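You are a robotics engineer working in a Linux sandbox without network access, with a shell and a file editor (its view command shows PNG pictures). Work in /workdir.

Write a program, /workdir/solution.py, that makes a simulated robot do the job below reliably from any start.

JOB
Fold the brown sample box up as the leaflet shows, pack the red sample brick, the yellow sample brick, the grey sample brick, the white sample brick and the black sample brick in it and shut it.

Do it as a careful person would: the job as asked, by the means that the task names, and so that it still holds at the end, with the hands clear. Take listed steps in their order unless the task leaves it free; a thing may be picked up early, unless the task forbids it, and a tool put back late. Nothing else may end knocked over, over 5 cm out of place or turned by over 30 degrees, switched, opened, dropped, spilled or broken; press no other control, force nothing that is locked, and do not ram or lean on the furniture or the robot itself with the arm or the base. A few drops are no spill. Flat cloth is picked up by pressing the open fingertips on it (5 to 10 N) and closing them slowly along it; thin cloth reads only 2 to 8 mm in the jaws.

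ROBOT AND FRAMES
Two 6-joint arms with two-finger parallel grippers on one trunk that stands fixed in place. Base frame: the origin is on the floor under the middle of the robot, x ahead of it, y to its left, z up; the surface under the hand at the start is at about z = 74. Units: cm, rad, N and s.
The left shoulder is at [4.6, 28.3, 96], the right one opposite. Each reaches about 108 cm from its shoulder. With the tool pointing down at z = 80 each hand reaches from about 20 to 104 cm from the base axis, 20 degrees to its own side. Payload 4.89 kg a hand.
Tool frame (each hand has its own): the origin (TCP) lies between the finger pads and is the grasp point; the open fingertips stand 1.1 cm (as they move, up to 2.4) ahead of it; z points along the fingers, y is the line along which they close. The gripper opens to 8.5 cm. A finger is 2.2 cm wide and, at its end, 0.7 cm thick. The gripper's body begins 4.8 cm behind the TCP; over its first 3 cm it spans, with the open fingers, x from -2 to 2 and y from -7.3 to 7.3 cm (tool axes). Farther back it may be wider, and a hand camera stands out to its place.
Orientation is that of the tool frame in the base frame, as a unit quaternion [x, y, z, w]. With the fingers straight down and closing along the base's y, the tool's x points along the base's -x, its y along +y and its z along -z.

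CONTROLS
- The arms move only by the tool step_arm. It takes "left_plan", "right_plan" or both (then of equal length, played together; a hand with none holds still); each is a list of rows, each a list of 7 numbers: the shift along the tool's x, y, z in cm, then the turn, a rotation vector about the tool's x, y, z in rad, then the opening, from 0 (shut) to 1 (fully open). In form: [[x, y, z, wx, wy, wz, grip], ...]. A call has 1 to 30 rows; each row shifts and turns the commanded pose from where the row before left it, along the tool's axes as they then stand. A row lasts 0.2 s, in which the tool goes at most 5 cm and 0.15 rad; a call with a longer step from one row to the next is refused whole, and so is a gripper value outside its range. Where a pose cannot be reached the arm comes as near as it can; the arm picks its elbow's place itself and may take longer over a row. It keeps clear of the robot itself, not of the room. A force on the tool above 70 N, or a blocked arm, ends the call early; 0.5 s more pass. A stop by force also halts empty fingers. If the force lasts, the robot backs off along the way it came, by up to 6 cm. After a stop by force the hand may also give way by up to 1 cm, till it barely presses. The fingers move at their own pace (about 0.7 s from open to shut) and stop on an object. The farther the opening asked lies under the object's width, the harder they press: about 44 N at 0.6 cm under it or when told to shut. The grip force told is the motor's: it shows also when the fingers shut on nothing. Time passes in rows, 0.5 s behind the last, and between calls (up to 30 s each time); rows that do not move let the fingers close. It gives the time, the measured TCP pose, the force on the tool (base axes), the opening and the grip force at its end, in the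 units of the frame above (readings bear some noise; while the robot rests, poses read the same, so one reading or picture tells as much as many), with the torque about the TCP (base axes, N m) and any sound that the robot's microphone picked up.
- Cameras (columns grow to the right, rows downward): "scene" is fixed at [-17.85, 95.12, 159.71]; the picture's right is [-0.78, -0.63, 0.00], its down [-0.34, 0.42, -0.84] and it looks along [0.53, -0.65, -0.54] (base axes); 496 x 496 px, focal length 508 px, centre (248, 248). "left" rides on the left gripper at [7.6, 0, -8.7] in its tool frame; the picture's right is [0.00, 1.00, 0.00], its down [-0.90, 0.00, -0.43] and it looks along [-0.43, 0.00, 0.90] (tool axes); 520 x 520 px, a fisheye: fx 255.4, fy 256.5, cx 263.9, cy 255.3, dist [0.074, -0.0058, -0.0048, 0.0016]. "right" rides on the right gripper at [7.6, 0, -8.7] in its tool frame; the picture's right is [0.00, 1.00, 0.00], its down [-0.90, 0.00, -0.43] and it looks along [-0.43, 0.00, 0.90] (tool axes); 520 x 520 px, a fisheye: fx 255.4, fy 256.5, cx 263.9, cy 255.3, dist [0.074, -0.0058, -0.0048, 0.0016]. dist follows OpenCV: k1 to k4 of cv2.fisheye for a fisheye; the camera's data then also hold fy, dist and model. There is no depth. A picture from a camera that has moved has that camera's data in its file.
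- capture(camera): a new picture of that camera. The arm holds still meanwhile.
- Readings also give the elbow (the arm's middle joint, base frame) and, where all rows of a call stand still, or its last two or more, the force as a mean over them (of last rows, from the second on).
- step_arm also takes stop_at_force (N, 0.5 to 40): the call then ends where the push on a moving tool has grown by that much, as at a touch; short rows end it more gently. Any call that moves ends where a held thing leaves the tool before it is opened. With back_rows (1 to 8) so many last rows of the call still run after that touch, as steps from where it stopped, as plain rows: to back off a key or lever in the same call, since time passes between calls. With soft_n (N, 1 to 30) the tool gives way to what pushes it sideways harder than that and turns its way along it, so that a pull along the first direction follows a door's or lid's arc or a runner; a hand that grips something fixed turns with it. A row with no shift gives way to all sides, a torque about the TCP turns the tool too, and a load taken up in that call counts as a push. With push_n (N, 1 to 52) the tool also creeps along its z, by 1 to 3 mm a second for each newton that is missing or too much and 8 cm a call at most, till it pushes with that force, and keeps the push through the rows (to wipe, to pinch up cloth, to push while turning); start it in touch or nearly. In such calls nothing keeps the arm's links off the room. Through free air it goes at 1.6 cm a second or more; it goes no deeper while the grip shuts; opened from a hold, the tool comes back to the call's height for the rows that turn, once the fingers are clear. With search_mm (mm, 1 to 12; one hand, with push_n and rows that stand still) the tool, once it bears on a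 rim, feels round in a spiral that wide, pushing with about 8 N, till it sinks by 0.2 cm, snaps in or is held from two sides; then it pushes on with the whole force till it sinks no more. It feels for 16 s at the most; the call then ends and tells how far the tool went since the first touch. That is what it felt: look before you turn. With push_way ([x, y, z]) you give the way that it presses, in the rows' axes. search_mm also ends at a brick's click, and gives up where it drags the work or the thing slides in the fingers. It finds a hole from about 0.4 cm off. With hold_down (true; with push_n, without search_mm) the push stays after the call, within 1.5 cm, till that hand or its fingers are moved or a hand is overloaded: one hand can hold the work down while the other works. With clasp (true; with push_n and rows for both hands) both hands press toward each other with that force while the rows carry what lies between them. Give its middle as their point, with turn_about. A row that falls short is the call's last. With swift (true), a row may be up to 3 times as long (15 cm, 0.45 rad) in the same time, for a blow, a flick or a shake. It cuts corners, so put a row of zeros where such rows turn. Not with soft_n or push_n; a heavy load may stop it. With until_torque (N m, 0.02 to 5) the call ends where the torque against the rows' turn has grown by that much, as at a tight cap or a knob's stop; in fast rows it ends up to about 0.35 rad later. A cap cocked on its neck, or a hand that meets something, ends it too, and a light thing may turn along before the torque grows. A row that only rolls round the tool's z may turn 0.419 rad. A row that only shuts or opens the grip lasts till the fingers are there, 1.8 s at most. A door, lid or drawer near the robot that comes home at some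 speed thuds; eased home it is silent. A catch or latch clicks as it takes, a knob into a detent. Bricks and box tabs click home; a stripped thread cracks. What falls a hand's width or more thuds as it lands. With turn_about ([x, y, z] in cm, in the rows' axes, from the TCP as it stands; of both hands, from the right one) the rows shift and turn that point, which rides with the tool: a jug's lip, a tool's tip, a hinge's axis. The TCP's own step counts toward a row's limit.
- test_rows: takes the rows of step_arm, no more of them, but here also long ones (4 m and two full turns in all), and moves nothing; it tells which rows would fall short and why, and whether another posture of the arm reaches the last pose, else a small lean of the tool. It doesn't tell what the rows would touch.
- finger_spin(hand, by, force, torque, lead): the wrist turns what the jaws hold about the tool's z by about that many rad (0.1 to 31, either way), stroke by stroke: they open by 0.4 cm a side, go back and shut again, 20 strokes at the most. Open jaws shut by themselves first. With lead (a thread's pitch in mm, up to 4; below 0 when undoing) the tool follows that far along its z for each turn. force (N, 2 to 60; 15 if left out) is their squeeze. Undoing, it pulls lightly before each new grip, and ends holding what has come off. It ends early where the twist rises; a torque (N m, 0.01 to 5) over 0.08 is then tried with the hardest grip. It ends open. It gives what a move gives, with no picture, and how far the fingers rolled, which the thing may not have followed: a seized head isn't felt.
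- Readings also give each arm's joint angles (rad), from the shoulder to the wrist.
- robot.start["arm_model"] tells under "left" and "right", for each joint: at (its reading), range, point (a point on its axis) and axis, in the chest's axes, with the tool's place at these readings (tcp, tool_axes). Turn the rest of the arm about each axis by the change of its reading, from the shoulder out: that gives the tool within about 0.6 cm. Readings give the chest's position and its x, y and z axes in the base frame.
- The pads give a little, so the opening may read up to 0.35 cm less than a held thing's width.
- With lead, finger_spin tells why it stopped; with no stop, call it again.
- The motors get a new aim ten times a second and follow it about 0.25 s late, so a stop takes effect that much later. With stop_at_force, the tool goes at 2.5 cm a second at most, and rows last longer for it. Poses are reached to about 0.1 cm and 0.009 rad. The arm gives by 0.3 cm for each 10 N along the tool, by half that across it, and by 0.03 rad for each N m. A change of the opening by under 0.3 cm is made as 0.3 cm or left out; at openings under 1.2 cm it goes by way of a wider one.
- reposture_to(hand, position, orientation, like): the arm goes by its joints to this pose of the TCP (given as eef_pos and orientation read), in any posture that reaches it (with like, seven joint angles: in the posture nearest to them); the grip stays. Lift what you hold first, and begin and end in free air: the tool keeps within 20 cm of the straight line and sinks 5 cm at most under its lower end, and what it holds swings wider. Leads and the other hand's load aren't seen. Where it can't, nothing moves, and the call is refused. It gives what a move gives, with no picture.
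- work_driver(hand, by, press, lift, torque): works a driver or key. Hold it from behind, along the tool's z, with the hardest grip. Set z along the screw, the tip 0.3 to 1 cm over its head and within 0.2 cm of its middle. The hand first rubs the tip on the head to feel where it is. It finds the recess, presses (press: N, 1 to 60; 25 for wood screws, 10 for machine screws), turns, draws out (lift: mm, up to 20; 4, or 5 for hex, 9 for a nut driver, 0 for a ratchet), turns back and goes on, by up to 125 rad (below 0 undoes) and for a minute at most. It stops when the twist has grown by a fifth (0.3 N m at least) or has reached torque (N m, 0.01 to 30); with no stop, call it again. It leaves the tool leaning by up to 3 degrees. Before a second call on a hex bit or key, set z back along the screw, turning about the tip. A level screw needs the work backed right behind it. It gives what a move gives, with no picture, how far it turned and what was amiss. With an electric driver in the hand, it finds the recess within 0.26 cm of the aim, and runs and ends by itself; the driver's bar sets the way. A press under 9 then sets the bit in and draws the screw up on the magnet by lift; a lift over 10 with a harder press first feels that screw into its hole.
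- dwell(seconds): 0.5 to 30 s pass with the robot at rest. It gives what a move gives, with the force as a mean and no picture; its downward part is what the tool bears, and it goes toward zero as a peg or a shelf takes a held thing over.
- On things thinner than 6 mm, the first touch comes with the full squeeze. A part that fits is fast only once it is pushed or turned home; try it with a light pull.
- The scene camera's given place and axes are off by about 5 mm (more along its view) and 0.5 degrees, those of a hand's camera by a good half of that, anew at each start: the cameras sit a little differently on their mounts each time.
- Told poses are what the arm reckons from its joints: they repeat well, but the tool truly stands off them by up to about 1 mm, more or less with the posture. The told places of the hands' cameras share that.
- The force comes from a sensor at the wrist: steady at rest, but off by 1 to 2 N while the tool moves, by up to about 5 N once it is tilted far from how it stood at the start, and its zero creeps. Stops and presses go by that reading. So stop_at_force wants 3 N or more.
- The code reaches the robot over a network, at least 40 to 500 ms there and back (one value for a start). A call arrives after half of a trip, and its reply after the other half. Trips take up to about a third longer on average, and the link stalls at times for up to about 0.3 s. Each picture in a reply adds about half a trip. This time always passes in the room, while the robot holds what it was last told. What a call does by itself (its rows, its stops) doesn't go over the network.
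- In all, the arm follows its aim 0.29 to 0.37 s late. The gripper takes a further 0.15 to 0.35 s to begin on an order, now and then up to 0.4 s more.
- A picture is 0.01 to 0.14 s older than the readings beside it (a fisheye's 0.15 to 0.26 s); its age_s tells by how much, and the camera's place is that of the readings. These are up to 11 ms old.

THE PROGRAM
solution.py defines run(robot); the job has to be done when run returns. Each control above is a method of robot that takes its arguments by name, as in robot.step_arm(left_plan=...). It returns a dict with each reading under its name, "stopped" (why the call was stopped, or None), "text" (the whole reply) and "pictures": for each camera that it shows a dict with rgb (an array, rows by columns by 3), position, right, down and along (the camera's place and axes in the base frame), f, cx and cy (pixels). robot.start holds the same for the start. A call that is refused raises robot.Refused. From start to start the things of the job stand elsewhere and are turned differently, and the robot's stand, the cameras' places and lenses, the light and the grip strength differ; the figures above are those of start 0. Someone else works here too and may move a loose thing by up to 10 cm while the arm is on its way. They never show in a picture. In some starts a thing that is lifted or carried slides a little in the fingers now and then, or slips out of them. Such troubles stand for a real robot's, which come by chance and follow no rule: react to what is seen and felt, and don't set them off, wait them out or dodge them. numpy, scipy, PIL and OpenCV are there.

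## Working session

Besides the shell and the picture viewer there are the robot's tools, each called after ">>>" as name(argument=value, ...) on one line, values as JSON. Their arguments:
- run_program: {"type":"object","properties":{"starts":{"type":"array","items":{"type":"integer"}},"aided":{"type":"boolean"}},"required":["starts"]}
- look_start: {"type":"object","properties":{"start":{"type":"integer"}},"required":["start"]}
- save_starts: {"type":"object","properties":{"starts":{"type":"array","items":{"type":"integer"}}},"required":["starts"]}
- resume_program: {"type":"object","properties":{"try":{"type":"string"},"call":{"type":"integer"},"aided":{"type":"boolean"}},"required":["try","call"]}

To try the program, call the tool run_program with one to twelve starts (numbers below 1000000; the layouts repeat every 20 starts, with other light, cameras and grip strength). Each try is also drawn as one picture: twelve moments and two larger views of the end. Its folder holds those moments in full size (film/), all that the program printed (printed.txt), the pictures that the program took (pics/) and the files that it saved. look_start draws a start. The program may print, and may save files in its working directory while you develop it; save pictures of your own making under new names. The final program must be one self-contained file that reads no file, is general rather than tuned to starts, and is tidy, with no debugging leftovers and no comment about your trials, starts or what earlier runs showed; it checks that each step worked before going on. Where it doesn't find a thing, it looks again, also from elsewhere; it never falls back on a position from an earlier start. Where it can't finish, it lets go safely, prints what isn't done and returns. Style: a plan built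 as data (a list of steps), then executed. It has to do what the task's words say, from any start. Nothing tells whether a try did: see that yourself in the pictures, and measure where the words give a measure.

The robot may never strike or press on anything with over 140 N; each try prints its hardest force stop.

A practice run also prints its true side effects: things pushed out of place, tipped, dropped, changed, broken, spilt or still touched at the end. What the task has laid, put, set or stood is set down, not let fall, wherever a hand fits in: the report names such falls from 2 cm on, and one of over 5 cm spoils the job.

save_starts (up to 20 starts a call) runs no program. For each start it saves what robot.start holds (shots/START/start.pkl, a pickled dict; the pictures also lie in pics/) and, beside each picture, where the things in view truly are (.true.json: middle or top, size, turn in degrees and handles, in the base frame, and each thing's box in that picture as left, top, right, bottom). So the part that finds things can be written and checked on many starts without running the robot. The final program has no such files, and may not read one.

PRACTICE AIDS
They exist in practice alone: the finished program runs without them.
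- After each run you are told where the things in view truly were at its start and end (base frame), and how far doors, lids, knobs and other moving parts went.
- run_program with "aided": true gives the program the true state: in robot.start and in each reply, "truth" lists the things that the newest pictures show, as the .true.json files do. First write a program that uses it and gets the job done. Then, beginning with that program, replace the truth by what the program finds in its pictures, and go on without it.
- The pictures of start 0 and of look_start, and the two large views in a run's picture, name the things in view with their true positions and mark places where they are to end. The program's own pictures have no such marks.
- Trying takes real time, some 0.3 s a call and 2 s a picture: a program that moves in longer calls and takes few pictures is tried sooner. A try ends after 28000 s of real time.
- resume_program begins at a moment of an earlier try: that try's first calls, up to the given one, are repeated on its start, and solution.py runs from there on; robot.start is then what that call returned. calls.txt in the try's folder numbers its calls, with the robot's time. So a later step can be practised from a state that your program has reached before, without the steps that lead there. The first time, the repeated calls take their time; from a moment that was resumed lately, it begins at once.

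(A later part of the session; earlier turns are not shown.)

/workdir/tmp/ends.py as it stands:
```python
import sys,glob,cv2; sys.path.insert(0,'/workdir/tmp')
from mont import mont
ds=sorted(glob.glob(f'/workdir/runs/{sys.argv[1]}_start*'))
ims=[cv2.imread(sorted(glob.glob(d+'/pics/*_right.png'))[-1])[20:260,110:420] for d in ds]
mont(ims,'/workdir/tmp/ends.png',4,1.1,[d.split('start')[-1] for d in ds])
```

>>> run_program(starts=[20002,20103,20205,20307,20409,20511,20613,20715,20817,20919])

```text
start 20002: the program ran to its end; ended at 1066 s after 560 calls; force stops 0; side effects: none; picture: runs/058_start20002/film.png
truly, at the start (base frame, cm): brown sample box middle [66.0, 6.9, 74.1], turned -77.0 degrees; red sample brick middle [51.7, -20.6, 74.9], turned -107.0 degrees; brown sample box inside top [66.1, 7.0, 74.3], turned -77.0 degrees; yellow sample brick middle [73.6, -19.6, 74.9], turned -148.0 degrees; grey sample brick middle [57.0, -31.8, 74.9], turned -71.0 degrees; white sample brick middle [52.5, 30.2, 74.9], turned -173.0 degrees; black sample brick middle [79.4, 30.0, 74.9], turned -108.0 degrees; brown sample box left side middle [63.2, 18.6, 74.1], turned to 0.0 degrees (shut 90.0, open 0.0); brown sample box left front ear middle [53.5, 16.3, 74.1], turned to -0.0 degrees (shut 90.0, open 0.0); brown sample box left back ear middle [72.7, 20.8, 74.1], turned to 0.0 degrees (shut 90.0, open 0.0); brown sample box right front ear middle [59.0, -7.0, 74.1], turned to -0.0 degrees (shut 90.0, open 0.0); brown sample box right side middle [68.7, -4.8, 74.1], turned to 0.0 degrees (shut 90.0, open 0.0); brown sample box right back ear middle [78.2, -2.5, 74.1], turned to 0.0 degrees (shut 90.0, open 0.0); brown sample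 box left lid wing middle [82.3, 22.1, 74.1], turned to 0.0 degrees (shut 90.0, open 0.0); brown sample box front wall middle [56.5, 4.7, 74.1], turned to -0.0 degrees (shut 90.0, open 0.0); brown sample box back wall middle [75.5, 9.2, 74.1], turned to -0.0 degrees (shut 90.0, open 0.0)
truly, at the end (base frame, cm): brown sample box middle [53.4, -11.4, 74.1], turned -149.0 degrees; red sample brick middle [53.6, -11.7, 75.2], turned 121.0 degrees; brown sample box inside top [53.5, -11.5, 74.3], turned -149.0 degrees; yellow sample brick middle [51.1, -13.3, 75.2], turned 121.0 degrees; grey sample brick middle [48.2, -14.9, 75.2], turned 121.0 degrees; white sample brick middle [56.3, -10.2, 75.2], turned 121.0 degrees; black sample brick middle [59.1, -8.4, 75.2], turned 120.0 degrees; brown sample box right back ear middle [51.1, -21.1, 76.5], turned to 89.4 degrees (shut 90.0, open 0.0); brown sample box right lid wing middle [45.8, -16.5, 77.0], turned to 90.9 degrees (shut 90.0, open 0.0); brown sample box right side middle [45.2, -16.4, 76.5], turned to 89.2 degrees (shut 90.0, open 0.0); brown sample box back wall middle [57.3, -17.8, 76.5], turned to 87.3 degrees (shut 90.0, open 0.0); brown sample box lid middle [53.8, -12.0, 78.8], turned to 93.0 degrees (shut 90.0, open 0.0)
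truly, parts that move: brown sample box left side turns from 90 (shut) to 0 (open) degrees: 0 at the start, 0 to 142.2 on the way, 89.9 at the end; brown sample box left front ear turns from 90 (shut) to 0 (open) degrees: -0 at the start, -17.1 to 159.3 on the way, 89.6 at the end; brown sample box left back ear turns from 90 (shut) to 0 (open) degrees: 0 at the start, -17.1 to 157.7 on the way, 89.4 at the end; brown sample box right front ear turns from 90 (shut) to 0 (open) degrees: -0 at the start, -17.7 to 159.6 on the way, 89.6 at the end; brown sample box right side turns from 90 (shut) to 0 (open) degrees: 0 at the start, 0 to 142.5 on the way, 89.2 at the end; brown sample box right back ear turns from 90 (shut) to 0 (open) degrees: 0 at the start, -17.7 to 159.5 on the way, 89.4 at the end; brown sample box left lid wing turns from 90 (shut) to 0 (open) degrees: 0 at the start, 0 to 155.5 on the way, 91.6 at the end; brown sample box front wall turns from 90 (shut) to 0 (open) degrees: -0 at the start, -0 to 90.5 on the way, 89.4 at the end
The box is folded, packed and shut.

start 20103: the program ran to its end; ended at 1117 s after 602 calls; force stops 0; side effects: none; picture: runs/058_start20103/film.png
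truly, at the start (base frame, cm): brown sample box middle [48.6, -4.0, 74.1], turned -88.0 degrees; red sample brick middle [54.6, -27.9, 74.9], turned 36.0 degrees; brown sample box inside top [48.8, -4.0, 74.3], turned -88.0 degrees; yellow sample brick middle [44.5, -26.2, 74.9], turned 2.0 degrees; grey sample brick middle [63.9, -21.0, 74.9], turned -35.0 degrees; white sample brick middle [55.2, 24.6, 74.9], turned 44.0 degrees; black sample brick middle [46.6, 21.9, 74.9], turned -162.0 degrees; brown sample box left side middle [48.2, 8.0, 74.1], turned to 0.0 degrees (shut 90.0, open 0.0); brown sample box left back ear middle [57.9, 8.3, 74.1], turned to 0.0 degrees (shut 90.0, open 0.0); leaflet middle [76.5, 35.3, 87.3], turned -101.0 degrees; brown sample box left front ear middle [38.2, 7.6, 74.1], turned to -0.0 degrees (shut 90.0, open 0.0); brown sample box left lid wing middle [67.6, 7.6, 74.1], turned to 0.0 degrees (shut 90.0, open 0.0); brown sample box right side middle [49.0, -16.0, 74.1], turned to 0.0 degrees (shut 90.0, open 0.0); brown sample box right back ear middle [58.7, -15.7, 74.1], turned to 0.0 degrees (shut 90.0, open 0.0); brown sample box right front ear middle [39.0, -16.4, 74.1], turned to -0.0 degrees (shut 90.0, open 0.0); brown sample box back wall middle [58.4, -3.7, 74.1], turned to -0.0 degrees (shut 90.0, open 0.0)
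truly, at the end (base frame, cm): brown sample box middle [47.7, -11.4, 74.1], turned -149.0 degrees; red sample brick middle [48.2, -11.9, 75.2], turned -59.0 degrees; brown sample box inside top [47.8, -11.5, 74.3], turned -149.0 degrees; yellow sample brick middle [45.2, -13.3, 75.2], turned -59.0 degrees; grey sample brick middle [42.6, -15.0, 75.2], turned 122.0 degrees; white sample brick middle [50.7, -9.9, 75.2], turned -59.0 degrees; black sample brick middle [53.5, -8.5, 75.2], turned 122.0 degrees; brown sample box right back ear middle [45.4, -21.1, 76.5], turned to 89.4 degrees (shut 90.0, open 0.0); brown sample box right lid wing middle [40.1, -16.5, 77.0], turned to 89.8 degrees (shut 90.0, open 0.0); brown sample box back wall middle [51.7, -17.8, 76.5], turned to 87.3 degrees (shut 90.0, open 0.0); brown sample box right side middle [39.5, -16.4, 76.5], turned to 89.2 degrees (shut 90.0, open 0.0); brown sample box lid middle [48.1, -12.0, 78.8], turned to 93.0 degrees (shut 90.0, open 0.0); leaflet middle [76.5, 35.3, 87.3], turned -101.0 degrees; brown sample box left back ear middle [57.4, -13.8, 76.5], turned to 89.4 degrees (shut 90.0, open 0.0)
truly, parts that move: brown sample box left side turns from 90 (shut) to 0 (open) degrees: 0 at the start, 0 to 142.6 on the way, 89.8 at the end; brown sample box left back ear turns from 90 (shut) to 0 (open) degrees: 0 at the start, -18 to 157.9 on the way, 89.4 at the end; brown sample box left front ear turns from 90 (shut) to 0 (open) degrees: -0 at the start, -18.1 to 164.4 on the way, 89.6 at the end; brown sample box left lid wing turns from 90 (shut) to 0 (open) degrees: 0 at the start, 0 to 155.8 on the way, 92.1 at the end; brown sample box right side turns from 90 (shut) to 0 (open) degrees: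 0 at the start, 0 to 142.7 on the way, 89.2 at the end; brown sample box right back ear turns from 90 (shut) to 0 (open) degrees: 0 at the start, -18.4 to 161.9 on the way, 89.4 at the end; brown sample box right front ear turns from 90 (shut) to 0 (open) degrees: -0 at the start, -18.4 to 158.8 on the way, 89.6 at the end; brown sample box back wall turns from 90 (shut) to 0 (open) degrees: -0 at the start, -1.3 to 90.7 on the way, 87.3 at the end
Could not fold one side wall up: the fingers missed the red brick.
The box is folded, packed and shut.

start 20205: the program ran to its end; ended at 1102 s after 590 calls; force stops 0; side effects: none; picture: runs/058_start20205/film.png
truly, at the start (base frame, cm): brown sample box middle [52.6, 8.5, 74.1], turned -112.0 degrees; red sample brick middle [45.1, -21.3, 74.9], turned -3.0 degrees; brown sample box inside top [52.8, 8.4, 74.3], turned -112.0 degrees; yellow sample brick middle [61.9, -16.8, 74.9], turned -95.0 degrees; grey sample brick middle [55.5, -27.4, 74.9], turned 98.0 degrees; white sample brick middle [43.2, 26.7, 74.9], turned -169.0 degrees; black sample brick middle [65.5, 30.6, 74.9], turned -112.0 degrees; brown sample box left side middle [57.1, 19.6, 74.1], turned to 0.0 degrees (shut 90.0, open 0.0); brown sample box left front ear middle [47.8, 23.3, 74.1], turned to -0.0 degrees (shut 90.0, open 0.0); brown sample box front wall middle [43.5, 12.1, 74.1], turned to -0.0 degrees (shut 90.0, open 0.0); brown sample box wall top middle [41.0, 13.1, 74.1], turned to -0.0 degrees (shut 90.0, open 0.0); brown sample box left back ear middle [66.1, 16.0, 74.1], turned to 0.0 degrees (shut 90.0, open 0.0); brown sample box inner wall middle [38.6, 14.0, 74.1], turned to 0.0 degrees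 (shut 90.0, open 0.0); brown sample box back wall middle [61.7, 4.8, 74.1], turned to -0.0 degrees (shut 90.0, open 0.0); brown sample box right side middle [48.2, -2.7, 74.1], turned to 0.0 degrees (shut 90.0, open 0.0); brown sample box right lid wing middle [66.5, -8.9, 74.1], turned to 0.0 degrees (shut 90.0, open 0.0)
truly, at the end (base frame, cm): brown sample box middle [47.6, -11.4, 74.1], turned -148.0 degrees; red sample brick middle [48.0, -11.6, 75.2], turned 122.0 degrees; brown sample box inside top [47.7, -11.5, 74.3], turned -148.0 degrees; yellow sample brick middle [45.3, -13.2, 75.2], turned 122.0 degrees; grey sample brick middle [42.6, -14.9, 75.2], turned -57.0 degrees; white sample brick middle [50.5, -9.9, 75.2], turned 122.0 degrees; black sample brick middle [53.2, -8.2, 75.2], turned 122.0 degrees; brown sample box right back ear middle [45.5, -21.1, 76.5], turned to 89.4 degrees (shut 90.0, open 0.0); brown sample box right lid wing middle [40.1, -16.6, 77.0], turned to 89.5 degrees (shut 90.0, open 0.0); brown sample box back wall middle [51.6, -17.7, 76.5], turned to 87.5 degrees (shut 90.0, open 0.0); brown sample box right side middle [39.4, -16.5, 76.5], turned to 89.2 degrees (shut 90.0, open 0.0); brown sample box lid middle [48.0, -12.0, 78.8], turned to 92.8 degrees (shut 90.0, open 0.0); brown sample box left back ear middle [57.3, -13.6, 76.5], turned to 89.5 degrees (shut 90.0, open 0.0)
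truly, parts that move: brown sample box left side turns from 90 (shut) to 0 (open) degrees: 0 at the start, 0 to 141.5 on the way, 89.6 at the end; brown sample box left front ear turns from 90 (shut) to 0 (open) degrees: -0 at the start, -14.7 to 161.8 on the way, 89.6 at the end; brown sample box front wall turns from 90 (shut) to 0 (open) degrees: -0 at the start, -0 to 90.5 on the way, 89.4 at the end; brown sample box wall top turns from 90 (shut) to 0 (open) degrees: -0 at the start, -0 to 97.8 on the way, 87.4 at the end; brown sample box left back ear turns from 90 (shut) to 0 (open) degrees: 0 at the start, -14.6 to 159.6 on the way, 89.5 at the end; brown sample box inner wall turns from 90 (shut) to 0 (open) degrees: 0 at the start, 0 to 109.3 on the way, 91.7 at the end; brown sample box back wall turns from 90 (shut) to 0 (open) degrees: -0 at the start, -1.3 to 90.7 on the way, 87.5 at the end; brown sample box right side turns from 90 (shut) to 0 (open) degrees: 0 at the start, 0 to 143.5 on the way, 89.2 at the end
The box is folded, packed and shut.

start 20307: the program ran to its end; ended at 1144 s after 625 calls; force stops 0; side effects: none; picture: runs/058_start20307/film.png
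truly, at the start (base frame, cm): brown sample box middle [35.8, -13.2, 74.1], turned -102.0 degrees; red sample brick middle [45.2, -43.1, 74.9], turned 66.0 degrees; brown sample box inside top [35.9, -13.2, 74.3], turned -102.0 degrees; yellow sample brick middle [38.5, -31.0, 74.9], turned 162.0 degrees; grey sample brick middle [54.1, -38.5, 74.9], turned 127.0 degrees; white sample brick middle [35.7, 12.5, 74.9], turned -122.0 degrees; black sample brick middle [45.3, 11.8, 74.9], turned -71.0 degrees; brown sample box left lid wing middle [57.0, -6.5, 74.1], turned to 0.0 degrees (shut 90.0, open 0.0); brown sample box right lid wing middle [52.3, -28.0, 74.1], turned to 0.0 degrees (shut 90.0, open 0.0); brown sample box left back ear middle [47.8, -3.5, 74.1], turned to 0.0 degrees (shut 90.0, open 0.0); brown sample box right back ear middle [42.7, -26.9, 74.1], turned to 0.0 degrees (shut 90.0, open 0.0); brown sample box lid middle [54.4, -17.2, 74.1], turned to -0.0 degrees (shut 90.0, open 0.0); brown sample box left side middle [38.3, -1.4, 74.1], turned to 0.0 degrees (shut 90.0, open 0.0); brown sample box back wall middle [45.3, -15.2, 74.1], turned to -0.0 degrees (shut 90.0, open 0.0); brown sample box right side middle [33.2, -24.9, 74.1], turned to 0.0 degrees (shut 90.0, open 0.0); brown sample box lid flap middle [63.0, -19.0, 74.1], turned to 0.0 degrees (shut 90.0, open 0.0)
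truly, at the end (base frame, cm): brown sample box middle [47.4, -11.2, 74.1], turned -147.0 degrees; red sample brick middle [47.8, -11.5, 75.2], turned -58.0 degrees; brown sample box inside top [47.5, -11.4, 74.3], turned -147.0 degrees; yellow sample brick middle [45.3, -13.1, 75.2], turned -58.0 degrees; grey sample brick middle [42.5, -14.9, 75.2], turned -57.0 degrees; white sample brick middle [50.6, -9.7, 75.2], turned 122.0 degrees; black sample brick middle [53.1, -8.1, 75.2], turned -58.0 degrees; brown sample box right back ear middle [45.3, -21.0, 76.5], turned to 89.4 degrees (shut 90.0, open 0.0); leaflet middle [67.9, 26.4, 87.3], turned -98.0 degrees; brown sample box right lid wing middle [39.9, -16.6, 77.1], turned to 88.4 degrees (shut 90.0, open 0.0); brown sample box back wall middle [51.5, -17.6, 76.5], turned to 87.3 degrees (shut 90.0, open 0.0); brown sample box right side middle [39.3, -16.4, 76.5], turned to 89.2 degrees (shut 90.0, open 0.0); brown sample box lid middle [47.8, -11.8, 78.9], turned to 92.6 degrees (shut 90.0, open 0.0); brown sample box left back ear middle [57.2, -13.4, 76.5], turned to 89.4 degrees (shut 90.0, open 0.0)
truly, parts that move: brown sample box left lid wing turns from 90 (shut) to 0 (open) degrees: 0 at the start, -0.2 to 152.5 on the way, 89.8 at the end; brown sample box right lid wing turns from 90 (shut) to 0 (open) degrees: 0 at the start, -0.8 to 149.1 on the way, 88.4 at the end; brown sample box left back ear turns from 90 (shut) to 0 (open) degrees: 0 at the start, -16.8 to 160.1 on the way, 89.4 at the end; brown sample box right back ear turns from 90 (shut) to 0 (open) degrees: 0 at the start, -19 to 156.6 on the way, 89.4 at the end; brown sample box lid turns from 90 (shut) to 0 (open) degrees: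 -0 at the start, -2.3 to 92.6 on the way, 92.6 at the end; brown sample box left side turns from 90 (shut) to 0 (open) degrees: 0 at the start, 0 to 142.1 on the way, 89.5 at the end; brown sample box back wall turns from 90 (shut) to 0 (open) degrees: -0 at the start, -1.3 to 90.7 on the way, 87.3 at the end; brown sample box right side turns from 90 (shut) to 0 (open) degrees: 0 at the start, 0 to 143 on the way, 89.2 at the end
Could not pack the yellow brick: the fingers missed the yellow brick.
The box is folded, packed and shut.

start 20409: the program ran to its end; ended at 1187 s after 579 calls; force stops 0; side effects: none; picture: runs/058_start20409/film.png
truly, at the start (base frame, cm): brown sample box middle [54.6, 1.6, 74.1], turned -83.0 degrees; red sample brick middle [54.1, -22.7, 74.9], turned -3.0 degrees; brown sample box inside top [54.8, 1.6, 74.3], turned -83.0 degrees; yellow sample brick middle [39.6, -26.6, 74.9], turned 63.0 degrees; grey sample brick middle [30.5, -22.3, 74.9], turned -98.0 degrees; white sample brick middle [37.7, 28.9, 74.9], turned -120.0 degrees; black sample brick middle [48.9, 21.4, 74.9], turned -65.0 degrees; leaflet middle [76.9, 40.4, 87.3], turned -96.0 degrees; brown sample box left back ear middle [62.9, 14.6, 74.1], turned to 0.0 degrees (shut 90.0, open 0.0); brown sample box left lid wing middle [72.5, 14.7, 74.1], turned to 0.0 degrees (shut 90.0, open 0.0); brown sample box left side middle [53.2, 13.5, 74.1], turned to 0.0 degrees (shut 90.0, open 0.0); brown sample box lid middle [73.5, 3.8, 74.1], turned to 0.0 degrees (shut 90.0, open 0.0); brown sample box back wall middle [64.3, 2.7, 74.1], turned to -0.0 degrees (shut 90.0, open 0.0); brown sample box lid flap middle [82.3, 4.8, 74.1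], turned to 0.0 degrees (shut 90.0, open 0.0); brown sample box left front ear middle [43.3, 12.4, 74.1], turned to -0.0 degrees (shut 90.0, open 0.0); brown sample box right side middle [56.0, -10.3, 74.1], turned to 0.0 degrees (shut 90.0, open 0.0)
truly, at the end (base frame, cm): brown sample box middle [47.6, -11.1, 74.1], turned -149.0 degrees; red sample brick middle [48.0, -11.5, 75.2], turned 120.0 degrees; brown sample box inside top [47.7, -11.3, 74.3], turned -149.0 degrees; yellow sample brick middle [45.0, -13.1, 75.2], turned -59.0 degrees; grey sample brick middle [42.5, -14.9, 75.2], turned 121.0 degrees; white sample brick middle [50.7, -9.9, 75.2], turned 121.0 degrees; black sample brick middle [53.6, -8.0, 75.2], turned 121.0 degrees; brown sample box right back ear middle [45.2, -20.8, 76.5], turned to 89.4 degrees (shut 90.0, open 0.0); brown sample box right lid wing middle [39.9, -16.2, 77.1], turned to 88.6 degrees (shut 90.0, open 0.0); brown sample box back wall middle [51.5, -17.6, 76.5], turned to 87.3 degrees (shut 90.0, open 0.0); brown sample box right side middle [39.3, -16.1, 76.5], turned to 89.2 degrees (shut 90.0, open 0.0); brown sample box lid middle [48.0, -11.7, 78.8], turned to 92.8 degrees (shut 90.0, open 0.0); leaflet middle [76.9, 40.4, 87.3], turned -96.0 degrees; brown sample box left back ear middle [57.3, -13.6, 76.5], turned to 89.4 degrees (shut 90.0, open 0.0)
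truly, parts that move: brown sample box left back ear turns from 90 (shut) to 0 (open) degrees: 0 at the start, -13.4 to 160.8 on the way, 89.4 at the end; brown sample box left lid wing turns from 90 (shut) to 0 (open) degrees: 0 at the start, 0 to 154.9 on the way, 91.2 at the end; brown sample box left side turns from 90 (shut) to 0 (open) degrees: 0 at the start, 0 to 140.9 on the way, 89.9 at the end; brown sample box lid turns from 90 (shut) to 0 (open) degrees: 0 at the start, -4.5 to 92.8 on the way, 92.8 at the end; brown sample box back wall turns from 90 (shut) to 0 (open) degrees: -0 at the start, -1.2 to 90.7 on the way, 87.3 at the end; brown sample box lid flap turns from 90 (shut) to 0 (open) degrees: 0 at the start, 0 to 112.7 on the way, 86.8 at the end; brown sample box left front ear turns from 90 (shut) to 0 (open) degrees: -0 at the start, -13.5 to 161.7 on the way, 89.6 at the end; brown sample box right side turns from 90 (shut) to 0 (open) degrees: 0 at the start, 0 to 142.6 on the way, 89.2 at the end
Could not fold one side wall up: the fingers missed the yellow brick.
The box is folded, packed and shut.

start 20511: the program ran to its end; ended at 1374 s after 646 calls; force stops 0; side effects: none; picture: runs/058_start20511/film.png
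truly, at the start (base frame, cm): brown sample box middle [43.6, -4.2, 74.1], turned -73.0 degrees; red sample brick middle [28.2, -21.7, 74.9], turned -144.0 degrees; brown sample box inside top [43.8, -4.2, 74.3], turned -73.0 degrees; yellow sample brick middle [42.8, -35.0, 74.9], turned -3.0 degrees; grey sample brick middle [58.3, -26.0, 74.9], turned -110.0 degrees; white sample brick middle [32.6, 26.2, 74.9], turned 37.0 degrees; black sample brick middle [43.6, 16.7, 74.9], turned -6.0 degrees; brown sample box left lid wing middle [58.8, 12.0, 74.1], turned to 0.0 degrees (shut 90.0, open 0.0); brown sample box lid middle [61.8, 1.4, 74.1], turned to 0.0 degrees (shut 90.0, open 0.0); brown sample box left back ear middle [49.3, 10.1, 74.1], turned to 0.0 degrees (shut 90.0, open 0.0); brown sample box lid flap middle [70.2, 4.0, 74.1], turned to 0.0 degrees (shut 90.0, open 0.0); leaflet middle [77.0, 33.4, 87.3], turned -82.0 degrees; brown sample box back wall middle [52.9, -1.3, 74.1], turned to -0.0 degrees (shut 90.0, open 0.0); brown sample box right back ear middle [56.4, -12.8, 74.1], turned to 0.0 degrees (shut 90.0, open 0.0); brown sample box left side middle [40.1, 7.2, 74.1], turned to 0.0 degrees (shut 90.0, open 0.0); brown sample box right lid wing middle [65.3, -9.0, 74.1], turned to 0.0 degrees (shut 90.0, open 0.0)
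truly, at the end (base frame, cm): brown sample box middle [47.6, -11.2, 74.1], turned -147.0 degrees; red sample brick middle [47.8, -11.6, 75.2], turned 122.0 degrees; brown sample box inside top [47.7, -11.3, 74.3], turned -147.0 degrees; yellow sample brick middle [45.3, -13.2, 75.2], turned 122.0 degrees; grey sample brick middle [42.4, -15.0, 75.2], turned 123.0 degrees; white sample brick middle [50.6, -9.9, 75.2], turned -57.0 degrees; black sample brick middle [53.3, -8.1, 75.2], turned 123.0 degrees; brown sample box right back ear middle [45.5, -20.9, 76.5], turned to 89.4 degrees (shut 90.0, open 0.0); brown sample box right lid wing middle [40.0, -16.5, 77.0], turned to 87.6 degrees (shut 90.0, open 0.0); brown sample box back wall middle [51.7, -17.5, 76.5], turned to 87.5 degrees (shut 90.0, open 0.0); brown sample box right side middle [39.4, -16.4, 76.5], turned to 89.2 degrees (shut 90.0, open 0.0); brown sample box lid middle [48.0, -11.7, 78.8], turned to 92.9 degrees (shut 90.0, open 0.0); leaflet middle [77.0, 33.4, 87.3], turned -82.0 degrees; brown sample box left back ear middle [57.3, -13.3, 76.5], turned to 89.4 degrees (shut 90.0, open 0.0)
truly, parts that move: brown sample box left lid wing turns from 90 (shut) to 0 (open) degrees: 0 at the start, 0 to 154.7 on the way, 91.1 at the end; brown sample box lid turns from 90 (shut) to 0 (open) degrees: 0 at the start, -2.8 to 92.9 on the way, 92.9 at the end; brown sample box left back ear turns from 90 (shut) to 0 (open) degrees: 0 at the start, -12.6 to 157.1 on the way, 89.4 at the end; brown sample box lid flap turns from 90 (shut) to 0 (open) degrees: 0 at the start, 0 to 113.1 on the way, 86.8 at the end; brown sample box back wall turns from 90 (shut) to 0 (open) degrees: -0 at the start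, -1.2 to 90.6 on the way, 87.5 at the end; brown sample box right back ear turns from 90 (shut) to 0 (open) degrees: 0 at the start, -18.4 to 156.8 on the way, 89.4 at the end; brown sample box left side turns from 90 (shut) to 0 (open) degrees: 0 at the start, 0 to 140.6 on the way, 89.6 at the end; brown sample box right lid wing turns from 90 (shut) to 0 (open) degrees: 0 at the start, -0.9 to 145 on the way, 87.6 at the end
Could not pack the yellow brick: the fingers landed on something at the yellow brick.
Could not pack the black brick: the black brick slipped out.
The box is folded, packed and shut.

start 20613: the program ran to its end; ended at 1057 s after 579 calls; force stops 0; side effects: none; picture: runs/058_start20613/film.png
truly, at the start (base frame, cm): brown sample box middle [48.2, 9.1, 74.1], turned -105.0 degrees; red sample brick middle [61.5, -23.8, 74.9], turned 36.0 degrees; brown sample box inside top [48.3, 9.1, 74.3], turned -105.0 degrees; yellow sample brick middle [47.4, -10.0, 74.9], turned 86.0 degrees; grey sample brick middle [55.5, -11.6, 74.9], turned -157.0 degrees; white sample brick middle [56.0, 35.3, 74.9], turned -71.0 degrees; black sample brick middle [58.1, 44.3, 74.9], turned 176.0 degrees; brown sample box right back ear middle [54.5, -5.0, 74.1], turned to 0.0 degrees (shut 90.0, open 0.0); brown sample box right lid wing middle [64.1, -6.5, 74.1], turned to 0.0 degrees (shut 90.0, open 0.0); brown sample box right side middle [45.1, -2.5, 74.1], turned to 0.0 degrees (shut 90.0, open 0.0); brown sample box left side middle [51.3, 20.7, 74.1], turned to 0.0 degrees (shut 90.0, open 0.0); brown sample box back wall middle [57.6, 6.6, 74.1], turned to -0.0 degrees (shut 90.0, open 0.0); brown sample box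 left front ear middle [41.6, 23.3, 74.1], turned to -0.0 degrees (shut 90.0, open 0.0); brown sample box lid middle [66.6, 4.2, 74.1], turned to -0.0 degrees (shut 90.0, open 0.0); brown sample box left back ear middle [60.6, 18.2, 74.1], turned to 0.0 degrees (shut 90.0, open 0.0); brown sample box right front ear middle [35.5, 0.1, 74.1], turned to -0.0 degrees (shut 90.0, open 0.0)
truly, at the end (base frame, cm): brown sample box middle [47.5, -11.3, 74.1], turned -148.0 degrees; red sample brick middle [47.8, -11.8, 75.2], turned -58.0 degrees; brown sample box inside top [47.6, -11.5, 74.3], turned -148.0 degrees; yellow sample brick middle [45.2, -13.4, 75.2], turned -58.0 degrees; grey sample brick middle [42.4, -15.1, 75.2], turned 122.0 degrees; white sample brick middle [50.4, -10.0, 75.2], turned 122.0 degrees; black sample brick middle [53.1, -8.4, 75.2], turned -58.0 degrees; brown sample box right back ear middle [45.3, -21.1, 76.5], turned to 89.4 degrees (shut 90.0, open 0.0); brown sample box right lid wing middle [39.9, -16.6, 77.1], turned to 88.9 degrees (shut 90.0, open 0.0); brown sample box back wall middle [51.5, -17.7, 76.5], turned to 87.6 degrees (shut 90.0, open 0.0); brown sample box right side middle [39.3, -16.5, 76.5], turned to 89.2 degrees (shut 90.0, open 0.0); brown sample box lid middle [47.8, -11.9, 78.8], turned to 92.4 degrees (shut 90.0, open 0.0); brown sample box left back ear middle [57.2, -13.6, 76.5], turned to 89.5 degrees (shut 90.0, open 0.0)
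truly, parts that move: brown sample box right back ear turns from 90 (shut) to 0 (open) degrees: 0 at the start, -17.1 to 158.2 on the way, 89.4 at the end; brown sample box right lid wing turns from 90 (shut) to 0 (open) degrees: 0 at the start, -0.9 to 151.1 on the way, 88.9 at the end; brown sample box right side turns from 90 (shut) to 0 (open) degrees: 0 at the start, 0 to 142.2 on the way, 89.2 at the end; brown sample box left side turns from 90 (shut) to 0 (open) degrees: 0 at the start, 0 to 142 on the way, 89.7 at the end; brown sample box back wall turns from 90 (shut) to 0 (open) degrees: -0 at the start, -1.2 to 90.6 on the way, 87.6 at the end; brown sample box left front ear turns from 90 (shut) to 0 (open) degrees: -0 at the start, -16.6 to 162.2 on the way, 89.6 at the end; brown sample box lid turns from 90 (shut) to 0 (open) degrees: -0 at the start, -2.5 to 92.4 on the way, 92.4 at the end; brown sample box left back ear turns from 90 (shut) to 0 (open) degrees: 0 at the start, -16.6 to 161.4 on the way, 89.5 at the end
The box is folded, packed and shut.

start 20715: the program ran to its end; ended at 1178 s after 621 calls; force stops 0; side effects: none; picture: runs/058_start20715/film.png
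truly, at the start (base frame, cm): brown sample box middle [67.8, -4.3, 74.1], turned 80.0 degrees; red sample brick middle [46.7, -20.6, 74.9], turned 131.0 degrees; brown sample box inside top [67.6, -4.3, 74.3], turned 80.0 degrees; yellow sample brick middle [62.5, -23.9, 74.9], turned -2.0 degrees; grey sample brick middle [84.2, -25.5, 74.9], turned -8.0 degrees; white sample brick middle [55.7, 20.5, 74.9], turned 140.0 degrees; black sample brick middle [71.6, 24.1, 74.9], turned 152.0 degrees; brown sample box right side middle [69.9, 7.5, 74.1], turned to 0.0 degrees (shut 90.0, open 0.0); brown sample box right back ear middle [60.4, 9.2, 74.1], turned to 0.0 degrees (shut 90.0, open 0.0); brown sample box right front ear middle [79.8, 5.7, 74.1], turned to -0.0 degrees (shut 90.0, open 0.0); brown sample box right lid wing middle [50.7, 9.9, 74.1], turned to 0.0 degrees (shut 90.0, open 0.0); brown sample box left back ear middle [56.0, -14.4, 74.1], turned to 0.0 degrees (shut 90.0, open 0.0); brown sample box left side middle [65.6, -16.2, 74.1], turned to 0.0 degrees (shut 90.0, open 0.0); brown sample box back wall middle [58.1, -2.6, 74.1], turned to -0.0 degrees (shut 90.0, open 0.0); brown sample box left lid wing middle [46.8, -11.7, 74.1], turned to 0.0 degrees (shut 90.0, open 0.0); brown sample box front wall middle [77.4, -6.1, 74.1], turned to -0.0 degrees (shut 90.0, open 0.0)
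truly, at the end (base frame, cm): brown sample box middle [50.3, -11.2, 74.1], turned -148.0 degrees; red sample brick middle [50.5, -11.5, 75.2], turned -58.0 degrees; brown sample box inside top [50.3, -11.4, 74.3], turned -148.0 degrees; yellow sample brick middle [47.8, -13.3, 75.2], turned -58.0 degrees; grey sample brick middle [45.2, -15.2, 75.2], turned 122.0 degrees; white sample brick middle [53.1, -10.1, 75.2], turned -58.0 degrees; black sample brick middle [55.5, -8.3, 75.2], turned -58.0 degrees; brown sample box right back ear middle [48.1, -21.0, 76.5], turned to 89.4 degrees (shut 90.0, open 0.0); brown sample box right lid wing middle [42.7, -16.5, 77.0], turned to 90.2 degrees (shut 90.0, open 0.0); brown sample box right side middle [42.1, -16.4, 76.5], turned to 89.3 degrees (shut 90.0, open 0.0); brown sample box back wall middle [54.3, -17.6, 76.5], turned to 87.3 degrees (shut 90.0, open 0.0); brown sample box lid middle [50.6, -11.8, 78.8], turned to 93.2 degrees (shut 90.0, open 0.0)
truly, parts that move: brown sample box right side turns from 90 (shut) to 0 (open) degrees: 0 at the start, 0 to 141.6 on the way, 89.3 at the end; brown sample box right back ear turns from 90 (shut) to 0 (open) degrees: 0 at the start, -14.7 to 158.8 on the way, 89.4 at the end; brown sample box right front ear turns from 90 (shut) to 0 (open) degrees: -0 at the start, -14.7 to 164 on the way, 89.6 at the end; brown sample box right lid wing turns from 90 (shut) to 0 (open) degrees: 0 at the start, -0.9 to 153.8 on the way, 90.2 at the end; brown sample box left back ear turns from 90 (shut) to 0 (open) degrees: 0 at the start, -16.5 to 157.3 on the way, 89.4 at the end; brown sample box left side turns from 90 (shut) to 0 (open) degrees: 0 at the start, 0 to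 142 on the way, 90 at the end; brown sample box back wall turns from 90 (shut) to 0 (open) degrees: -0 at the start, -1.3 to 90.6 on the way, 87.3 at the end; brown sample box left lid wing turns from 90 (shut) to 0 (open) degrees: 0 at the start, 0 to 151.7 on the way, 89.1 at the end
The box is folded, packed and shut.

start 20817: the program ran to its end; ended at 1099 s after 599 calls; force stops 0; side effects: none; picture: runs/058_start20817/film.png
truly, at the start (base frame, cm): brown sample box middle [69.1, -3.0, 74.1], turned 68.0 degrees; red sample brick middle [37.8, -11.6, 74.9], turned 67.0 degrees; brown sample box inside top [69.0, -3.0, 74.3], turned 68.0 degrees; yellow sample brick middle [44.5, -26.3, 74.9], turned 30.0 degrees; grey sample brick middle [65.5, -27.1, 74.9], turned 125.0 degrees; white sample brick middle [47.3, 35.5, 74.9], turned -109.0 degrees; black sample brick middle [60.0, 27.1, 74.9], turned 52.0 degrees; leaflet middle [87.3, 35.5, 87.3], turned -98.0 degrees; brown sample box left side middle [64.6, -14.2, 74.1], turned to 0.0 degrees (shut 90.0, open 0.0); brown sample box left front ear middle [73.8, -17.9, 74.1], turned to -0.0 degrees (shut 90.0, open 0.0); brown sample box right back ear middle [64.7, 11.7, 74.1], turned to 0.0 degrees (shut 90.0, open 0.0); brown sample box right lid wing middle [55.4, 14.5, 74.1], turned to 0.0 degrees (shut 90.0, open 0.0); brown sample box left back ear middle [55.6, -10.4, 74.1], turned to 0.0 degrees (shut 90.0, open 0.0); brown sample box right side middle [73.7, 8.1, 74.1], turned to 0.0 degrees (shut 90.0, open 0.0); brown sample box front wall middle [78.2, -6.8, 74.1], turned to -0.0 degrees (shut 90.0, open 0.0); brown sample box wall top middle [80.7, -7.8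, 74.1], turned to -0.0 degrees (shut 90.0, open 0.0)
truly, at the end (base frame, cm): brown sample box middle [47.5, -11.4, 74.1], turned -149.0 degrees; red sample brick middle [47.7, -11.8, 75.2], turned -59.0 degrees; brown sample box inside top [47.5, -11.6, 74.3], turned -149.0 degrees; yellow sample brick middle [45.0, -13.3, 75.2], turned -59.0 degrees; grey sample brick middle [42.4, -14.9, 75.2], turned -58.0 degrees; white sample brick middle [50.8, -9.9, 75.2], turned 121.0 degrees; black sample brick middle [53.4, -8.2, 75.2], turned -58.0 degrees; brown sample box right back ear middle [45.1, -21.1, 76.5], turned to 89.4 degrees (shut 90.0, open 0.0); brown sample box right lid wing middle [39.8, -16.5, 77.0], turned to 89.8 degrees (shut 90.0, open 0.0); brown sample box back wall middle [51.3, -17.8, 76.5], turned to 87.3 degrees (shut 90.0, open 0.0); brown sample box right side middle [39.2, -16.4, 76.5], turned to 89.2 degrees (shut 90.0, open 0.0); brown sample box lid middle [47.8, -12.0, 78.8], turned to 93.0 degrees (shut 90.0, open 0.0); brown sample box left back ear middle [57.1, -13.9, 76.5], turned to 89.5 degrees (shut 90.0, open 0.0)
truly, parts that move: brown sample box left side turns from 90 (shut) to 0 (open) degrees: 0 at the start, 0 to 140.7 on the way, 89.9 at the end; brown sample box left front ear turns from 90 (shut) to 0 (open) degrees: -0 at the start, -13 to 162.5 on the way, 89.6 at the end; brown sample box right back ear turns from 90 (shut) to 0 (open) degrees: 0 at the start, -21 to 160.9 on the way, 89.4 at the end; brown sample box right lid wing turns from 90 (shut) to 0 (open) degrees: 0 at the start, -0.9 to 152.3 on the way, 89.8 at the end; brown sample box left back ear turns from 90 (shut) to 0 (open) degrees: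 0 at the start, -13 to 159.2 on the way, 89.5 at the end; brown sample box right side turns from 90 (shut) to 0 (open) degrees: 0 at the start, 0 to 143.7 on the way, 89.2 at the end; brown sample box front wall turns from 90 (shut) to 0 (open) degrees: -0 at the start, -0 to 90.7 on the way, 89.4 at the end; brown sample box wall top turns from 90 (shut) to 0 (open) degrees: -0 at the start, -0 to 98 on the way, 87.8 at the end
The box is folded, packed and shut.

start 20919: the program ran to its end; ended at 1068 s after 591 calls; force stops 0; side effects: none; picture: runs/058_start20919/film.png
truly, at the start (base frame, cm): brown sample box middle [41.9, 8.5, 74.1], turned -97.0 degrees; red sample brick middle [41.3, -16.4, 74.9], turned 51.0 degrees; brown sample box inside top [42.1, 8.5, 74.3], turned -97.0 degrees; yellow sample brick middle [31.1, -7.9, 74.9], turned 10.0 degrees; grey sample brick middle [60.9, -10.2, 74.9], turned 144.0 degrees; white sample brick middle [47.8, 36.8, 74.9], turned -130.0 degrees; black sample brick middle [57.7, 34.6, 74.9], turned -99.0 degrees; brown sample box right lid wing middle [59.7, -4.8, 74.1], turned to 0.0 degrees (shut 90.0, open 0.0); brown sample box right back ear middle [50.0, -4.6, 74.1], turned to 0.0 degrees (shut 90.0, open 0.0); brown sample box right side middle [40.4, -3.4, 74.1], turned to 0.0 degrees (shut 90.0, open 0.0); brown sample box lid middle [60.8, 6.1, 74.1], turned to -0.0 degrees (shut 90.0, open 0.0); brown sample box back wall middle [51.6, 7.3, 74.1], turned to -0.0 degrees (shut 90.0, open 0.0); brown sample box left back ear middle [53.1, 19.2, 74.1], turned to 0.0 degrees (shut 90.0, open 0.0); brown sample box left side middle [43.5, 20.5, 74.1], turned to 0.0 degrees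 (shut 90.0, open 0.0); brown sample box lid flap middle [69.5, 5.0, 74.1], turned to 0.0 degrees (shut 90.0, open 0.0); brown sample box left lid wing middle [62.5, 16.9, 74.1], turned to 0.0 degrees (shut 90.0, open 0.0)
truly, at the end (base frame, cm): brown sample box middle [47.5, -11.1, 74.1], turned -148.0 degrees; red sample brick middle [47.6, -11.5, 75.2], turned -59.0 degrees; brown sample box inside top [47.6, -11.2, 74.3], turned -148.0 degrees; yellow sample brick middle [45.1, -13.1, 75.2], turned -59.0 degrees; grey sample brick middle [42.1, -14.9, 75.2], turned -58.0 degrees; white sample brick middle [50.3, -9.9, 75.2], turned 122.0 degrees; black sample brick middle [52.9, -8.2, 75.2], turned 122.0 degrees; brown sample box right back ear middle [45.2, -20.8, 76.5], turned to 89.4 degrees (shut 90.0, open 0.0); brown sample box right lid wing middle [39.8, -16.4, 77.0], turned to 87.6 degrees (shut 90.0, open 0.0); brown sample box back wall middle [51.4, -17.5, 76.5], turned to 87.4 degrees (shut 90.0, open 0.0); brown sample box right side middle [39.2, -16.2, 76.5], turned to 89.2 degrees (shut 90.0, open 0.0); brown sample box lid middle [47.8, -11.7, 78.8], turned to 93.0 degrees (shut 90.0, open 0.0); leaflet middle [78.7, 46.8, 87.3], turned -78.0 degrees; brown sample box left back ear middle [57.2, -13.4, 76.5], turned to 89.4 degrees (shut 90.0, open 0.0)
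truly, parts that move: brown sample box right lid wing turns from 90 (shut) to 0 (open) degrees: 0 at the start, -1.1 to 145.4 on the way, 87.6 at the end; brown sample box right back ear turns from 90 (shut) to 0 (open) degrees: 0 at the start, -16.3 to 159.4 on the way, 89.4 at the end; brown sample box right side turns from 90 (shut) to 0 (open) degrees: 0 at the start, 0 to 141.9 on the way, 89.2 at the end; brown sample box lid turns from 90 (shut) to 0 (open) degrees: -0 at the start, -1.9 to 93 on the way, 93 at the end; brown sample box back wall turns from 90 (shut) to 0 (open) degrees: -0 at the start, -1.3 to 90.7 on the way, 87.4 at the end; brown sample box left back ear turns from 90 (shut) to 0 (open) degrees: 0 at the start, -18 to 161.4 on the way, 89.4 at the end; brown sample box left side turns from 90 (shut) to 0 (open) degrees: 0 at the start, 0 to 142.6 on the way, 89.6 at the end; brown sample box lid flap turns from 90 (shut) to 0 (open) degrees: 0 at the start, 0 to 113.4 on the way, 86.6 at the end
The box is folded, packed and shut.
```

```bash
cd /workdir && python3 tmp/ends.py 058; cat tmp/bricktrack.py; sed -n '/^def move_brick/,/^class /p' src/d_skills.py | head -80
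```

```text
"""Where each picture of a try shows the loose bricks (nominal camera mount)."""
import sys,glob,json; A=sys.argv[1:]; sys.argv=['x']
exec(open('/workdir/tmp/fake.py').read().replace("if __name__=='__main__'","if 0"))
for d,name in zip(A[::2],A[1::2]):
    cams={h:Camera() for h in HANDS}; out=[]; last=None
    for f in sorted(glob.glob(f'/workdir/runs/{d}/pics/*_[lr]*.png')):
        h=f.split('_')[-1][:-4]; j=json.load(open(f[:-3]+'json')); p={k:(np.array(v) if isinstance(v,list) else v) for k,v in j.items()}; p['rgb']=cv2.imread(f)[...,::-1].copy()
        v=View(p,cams[h],np.zeros((0,4)))
        for _,n,b in find_bricks(v,Scene()):
            if n==name and (last is None or b.place.distance(last)>1.5): last=b.place; out.append(f"{f.split('/')[-1][:3]}:({last.x:.1f},{last.y:.1f})")
    print(d,name,*out)
def move_brick(hands, hand, name, grasp, place, side=0):
    """Takes a brick and sets it down at a place: on the table, or in the tray by way of that side."""
    scene, brick = hands.scene, hands.scene.bricks[name]
    span = abs(grasp.R[:, 1] @ vec(BRICK_LENGTH, brick.width, 0))
    park(hands, OTHER[hand])
    hands.reach(hand, shifted(grasp, (brick.height + 0.6) * Z), brick.place, room=0.1)
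    if hands.move(hand, [grasp], place=brick.place, stop_at_force=8):
        raise Trouble(f'the fingers landed on something at the {name} brick')
    hands.grip(hand, span - 1.2)
    if not hands.holds(hand, span):
        raise Trouble(f'the fingers missed the {name} brick')

    tips = tip_of(opened(grasp, span))[2]
    heights = tips + vec(6 if span < BRICK_LENGTH or scene.in_tray(brick) else 2.8, 6, 10, 17, 24)
    goal = shifted(hands.to_box(hands.to_base(opened(grasp, span - 1.2), place)), abs(side) * CARD * Z)
    del scene.bricks[name]
    try:
        with hands.carrying(hand, f'{name} brick'):
            if side:
                lower_into_tray(hands, hand, goal, side, heights)
            else:
                hands.reach(hand, shifted(goal, 2.6 * Z), heights=heights)
            hands.move(hand, [shifted(goal, (0.3 - tips) * Z)], stop_at_force=5)
    finally:
        scene.bricks[name] = brick._replace(place=place_under(hands.aims[hand], grasp))
    hands.grip(hand, span + 1, 3)
    hands.rise(hand, 8)


class Flange:
```

View /workdir/tmp/ends.png

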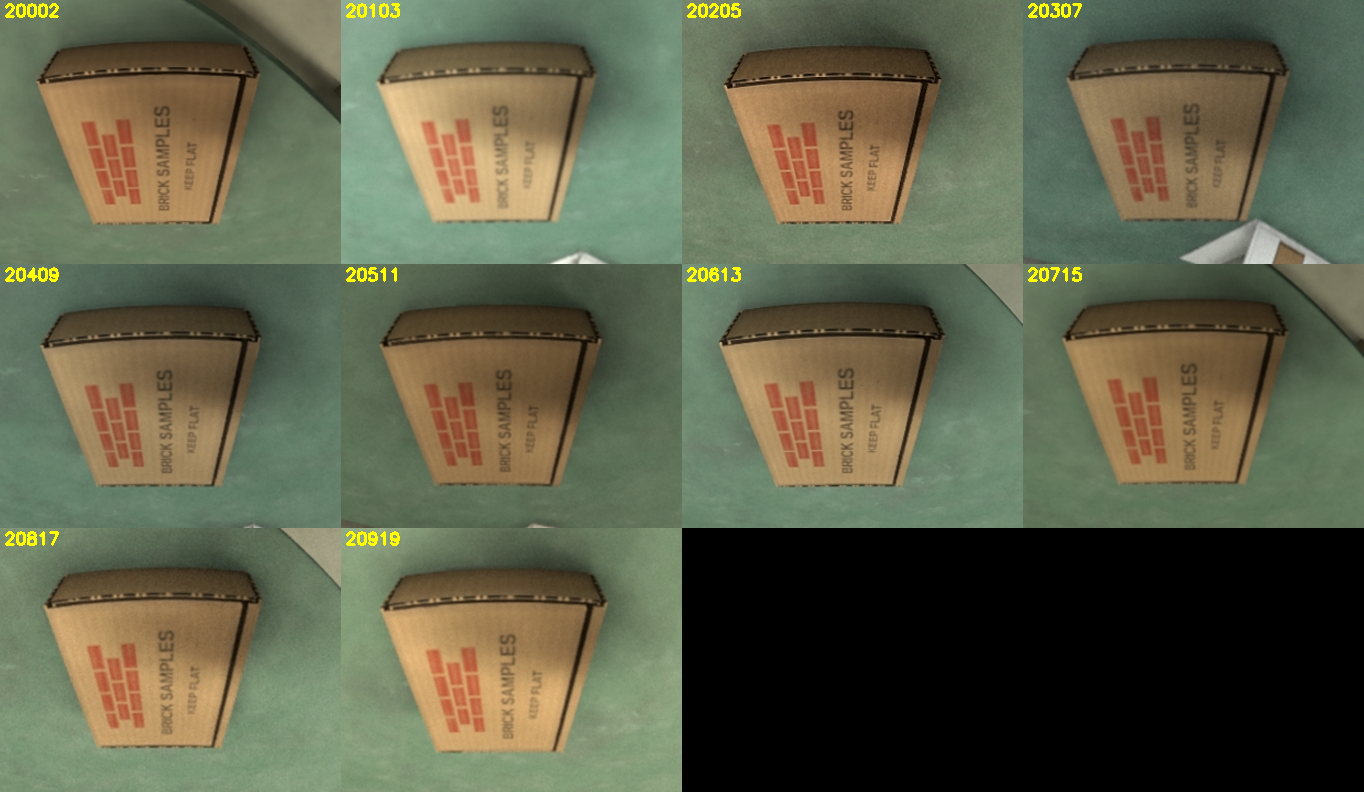

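```bash
cd /workdir && OMP_NUM_THREADS=1 timeout 550 python3 tmp/bricktrack.py 058_start20103 red 058_start20307 yellow 058_start20409 yellow 058_start20511 yellow 058_start20511 black
```

```text
058_start20103 red 000:(54.3,-28.1) 098:(60.6,-28.7) 121:(54.6,-30.5) 428:(51.5,-10.0)
058_start20307 yellow 000:(38.6,-30.5) 397:(36.6,-70.5) 440:(43.2,-69.0)
058_start20409 yellow 000:(39.2,-26.7) 099:(34.2,-30.3) 230:(35.7,-30.9)
058_start20511 yellow 025:(43.1,-35.1) 454:(37.1,-34.6)
058_start20511 black 000:(43.6,16.6) 105:(30.8,-43.2) 128:(43.6,17.0) 153:(44.4,19.4) 246:(55.8,-13.3) 454:(55.7,-55.5) 458:(51.3,-55.1) 548:(44.5,19.1) 569:(48.8,13.0) 569:(41.7,32.7) 633:(76.4,-11.0)
```

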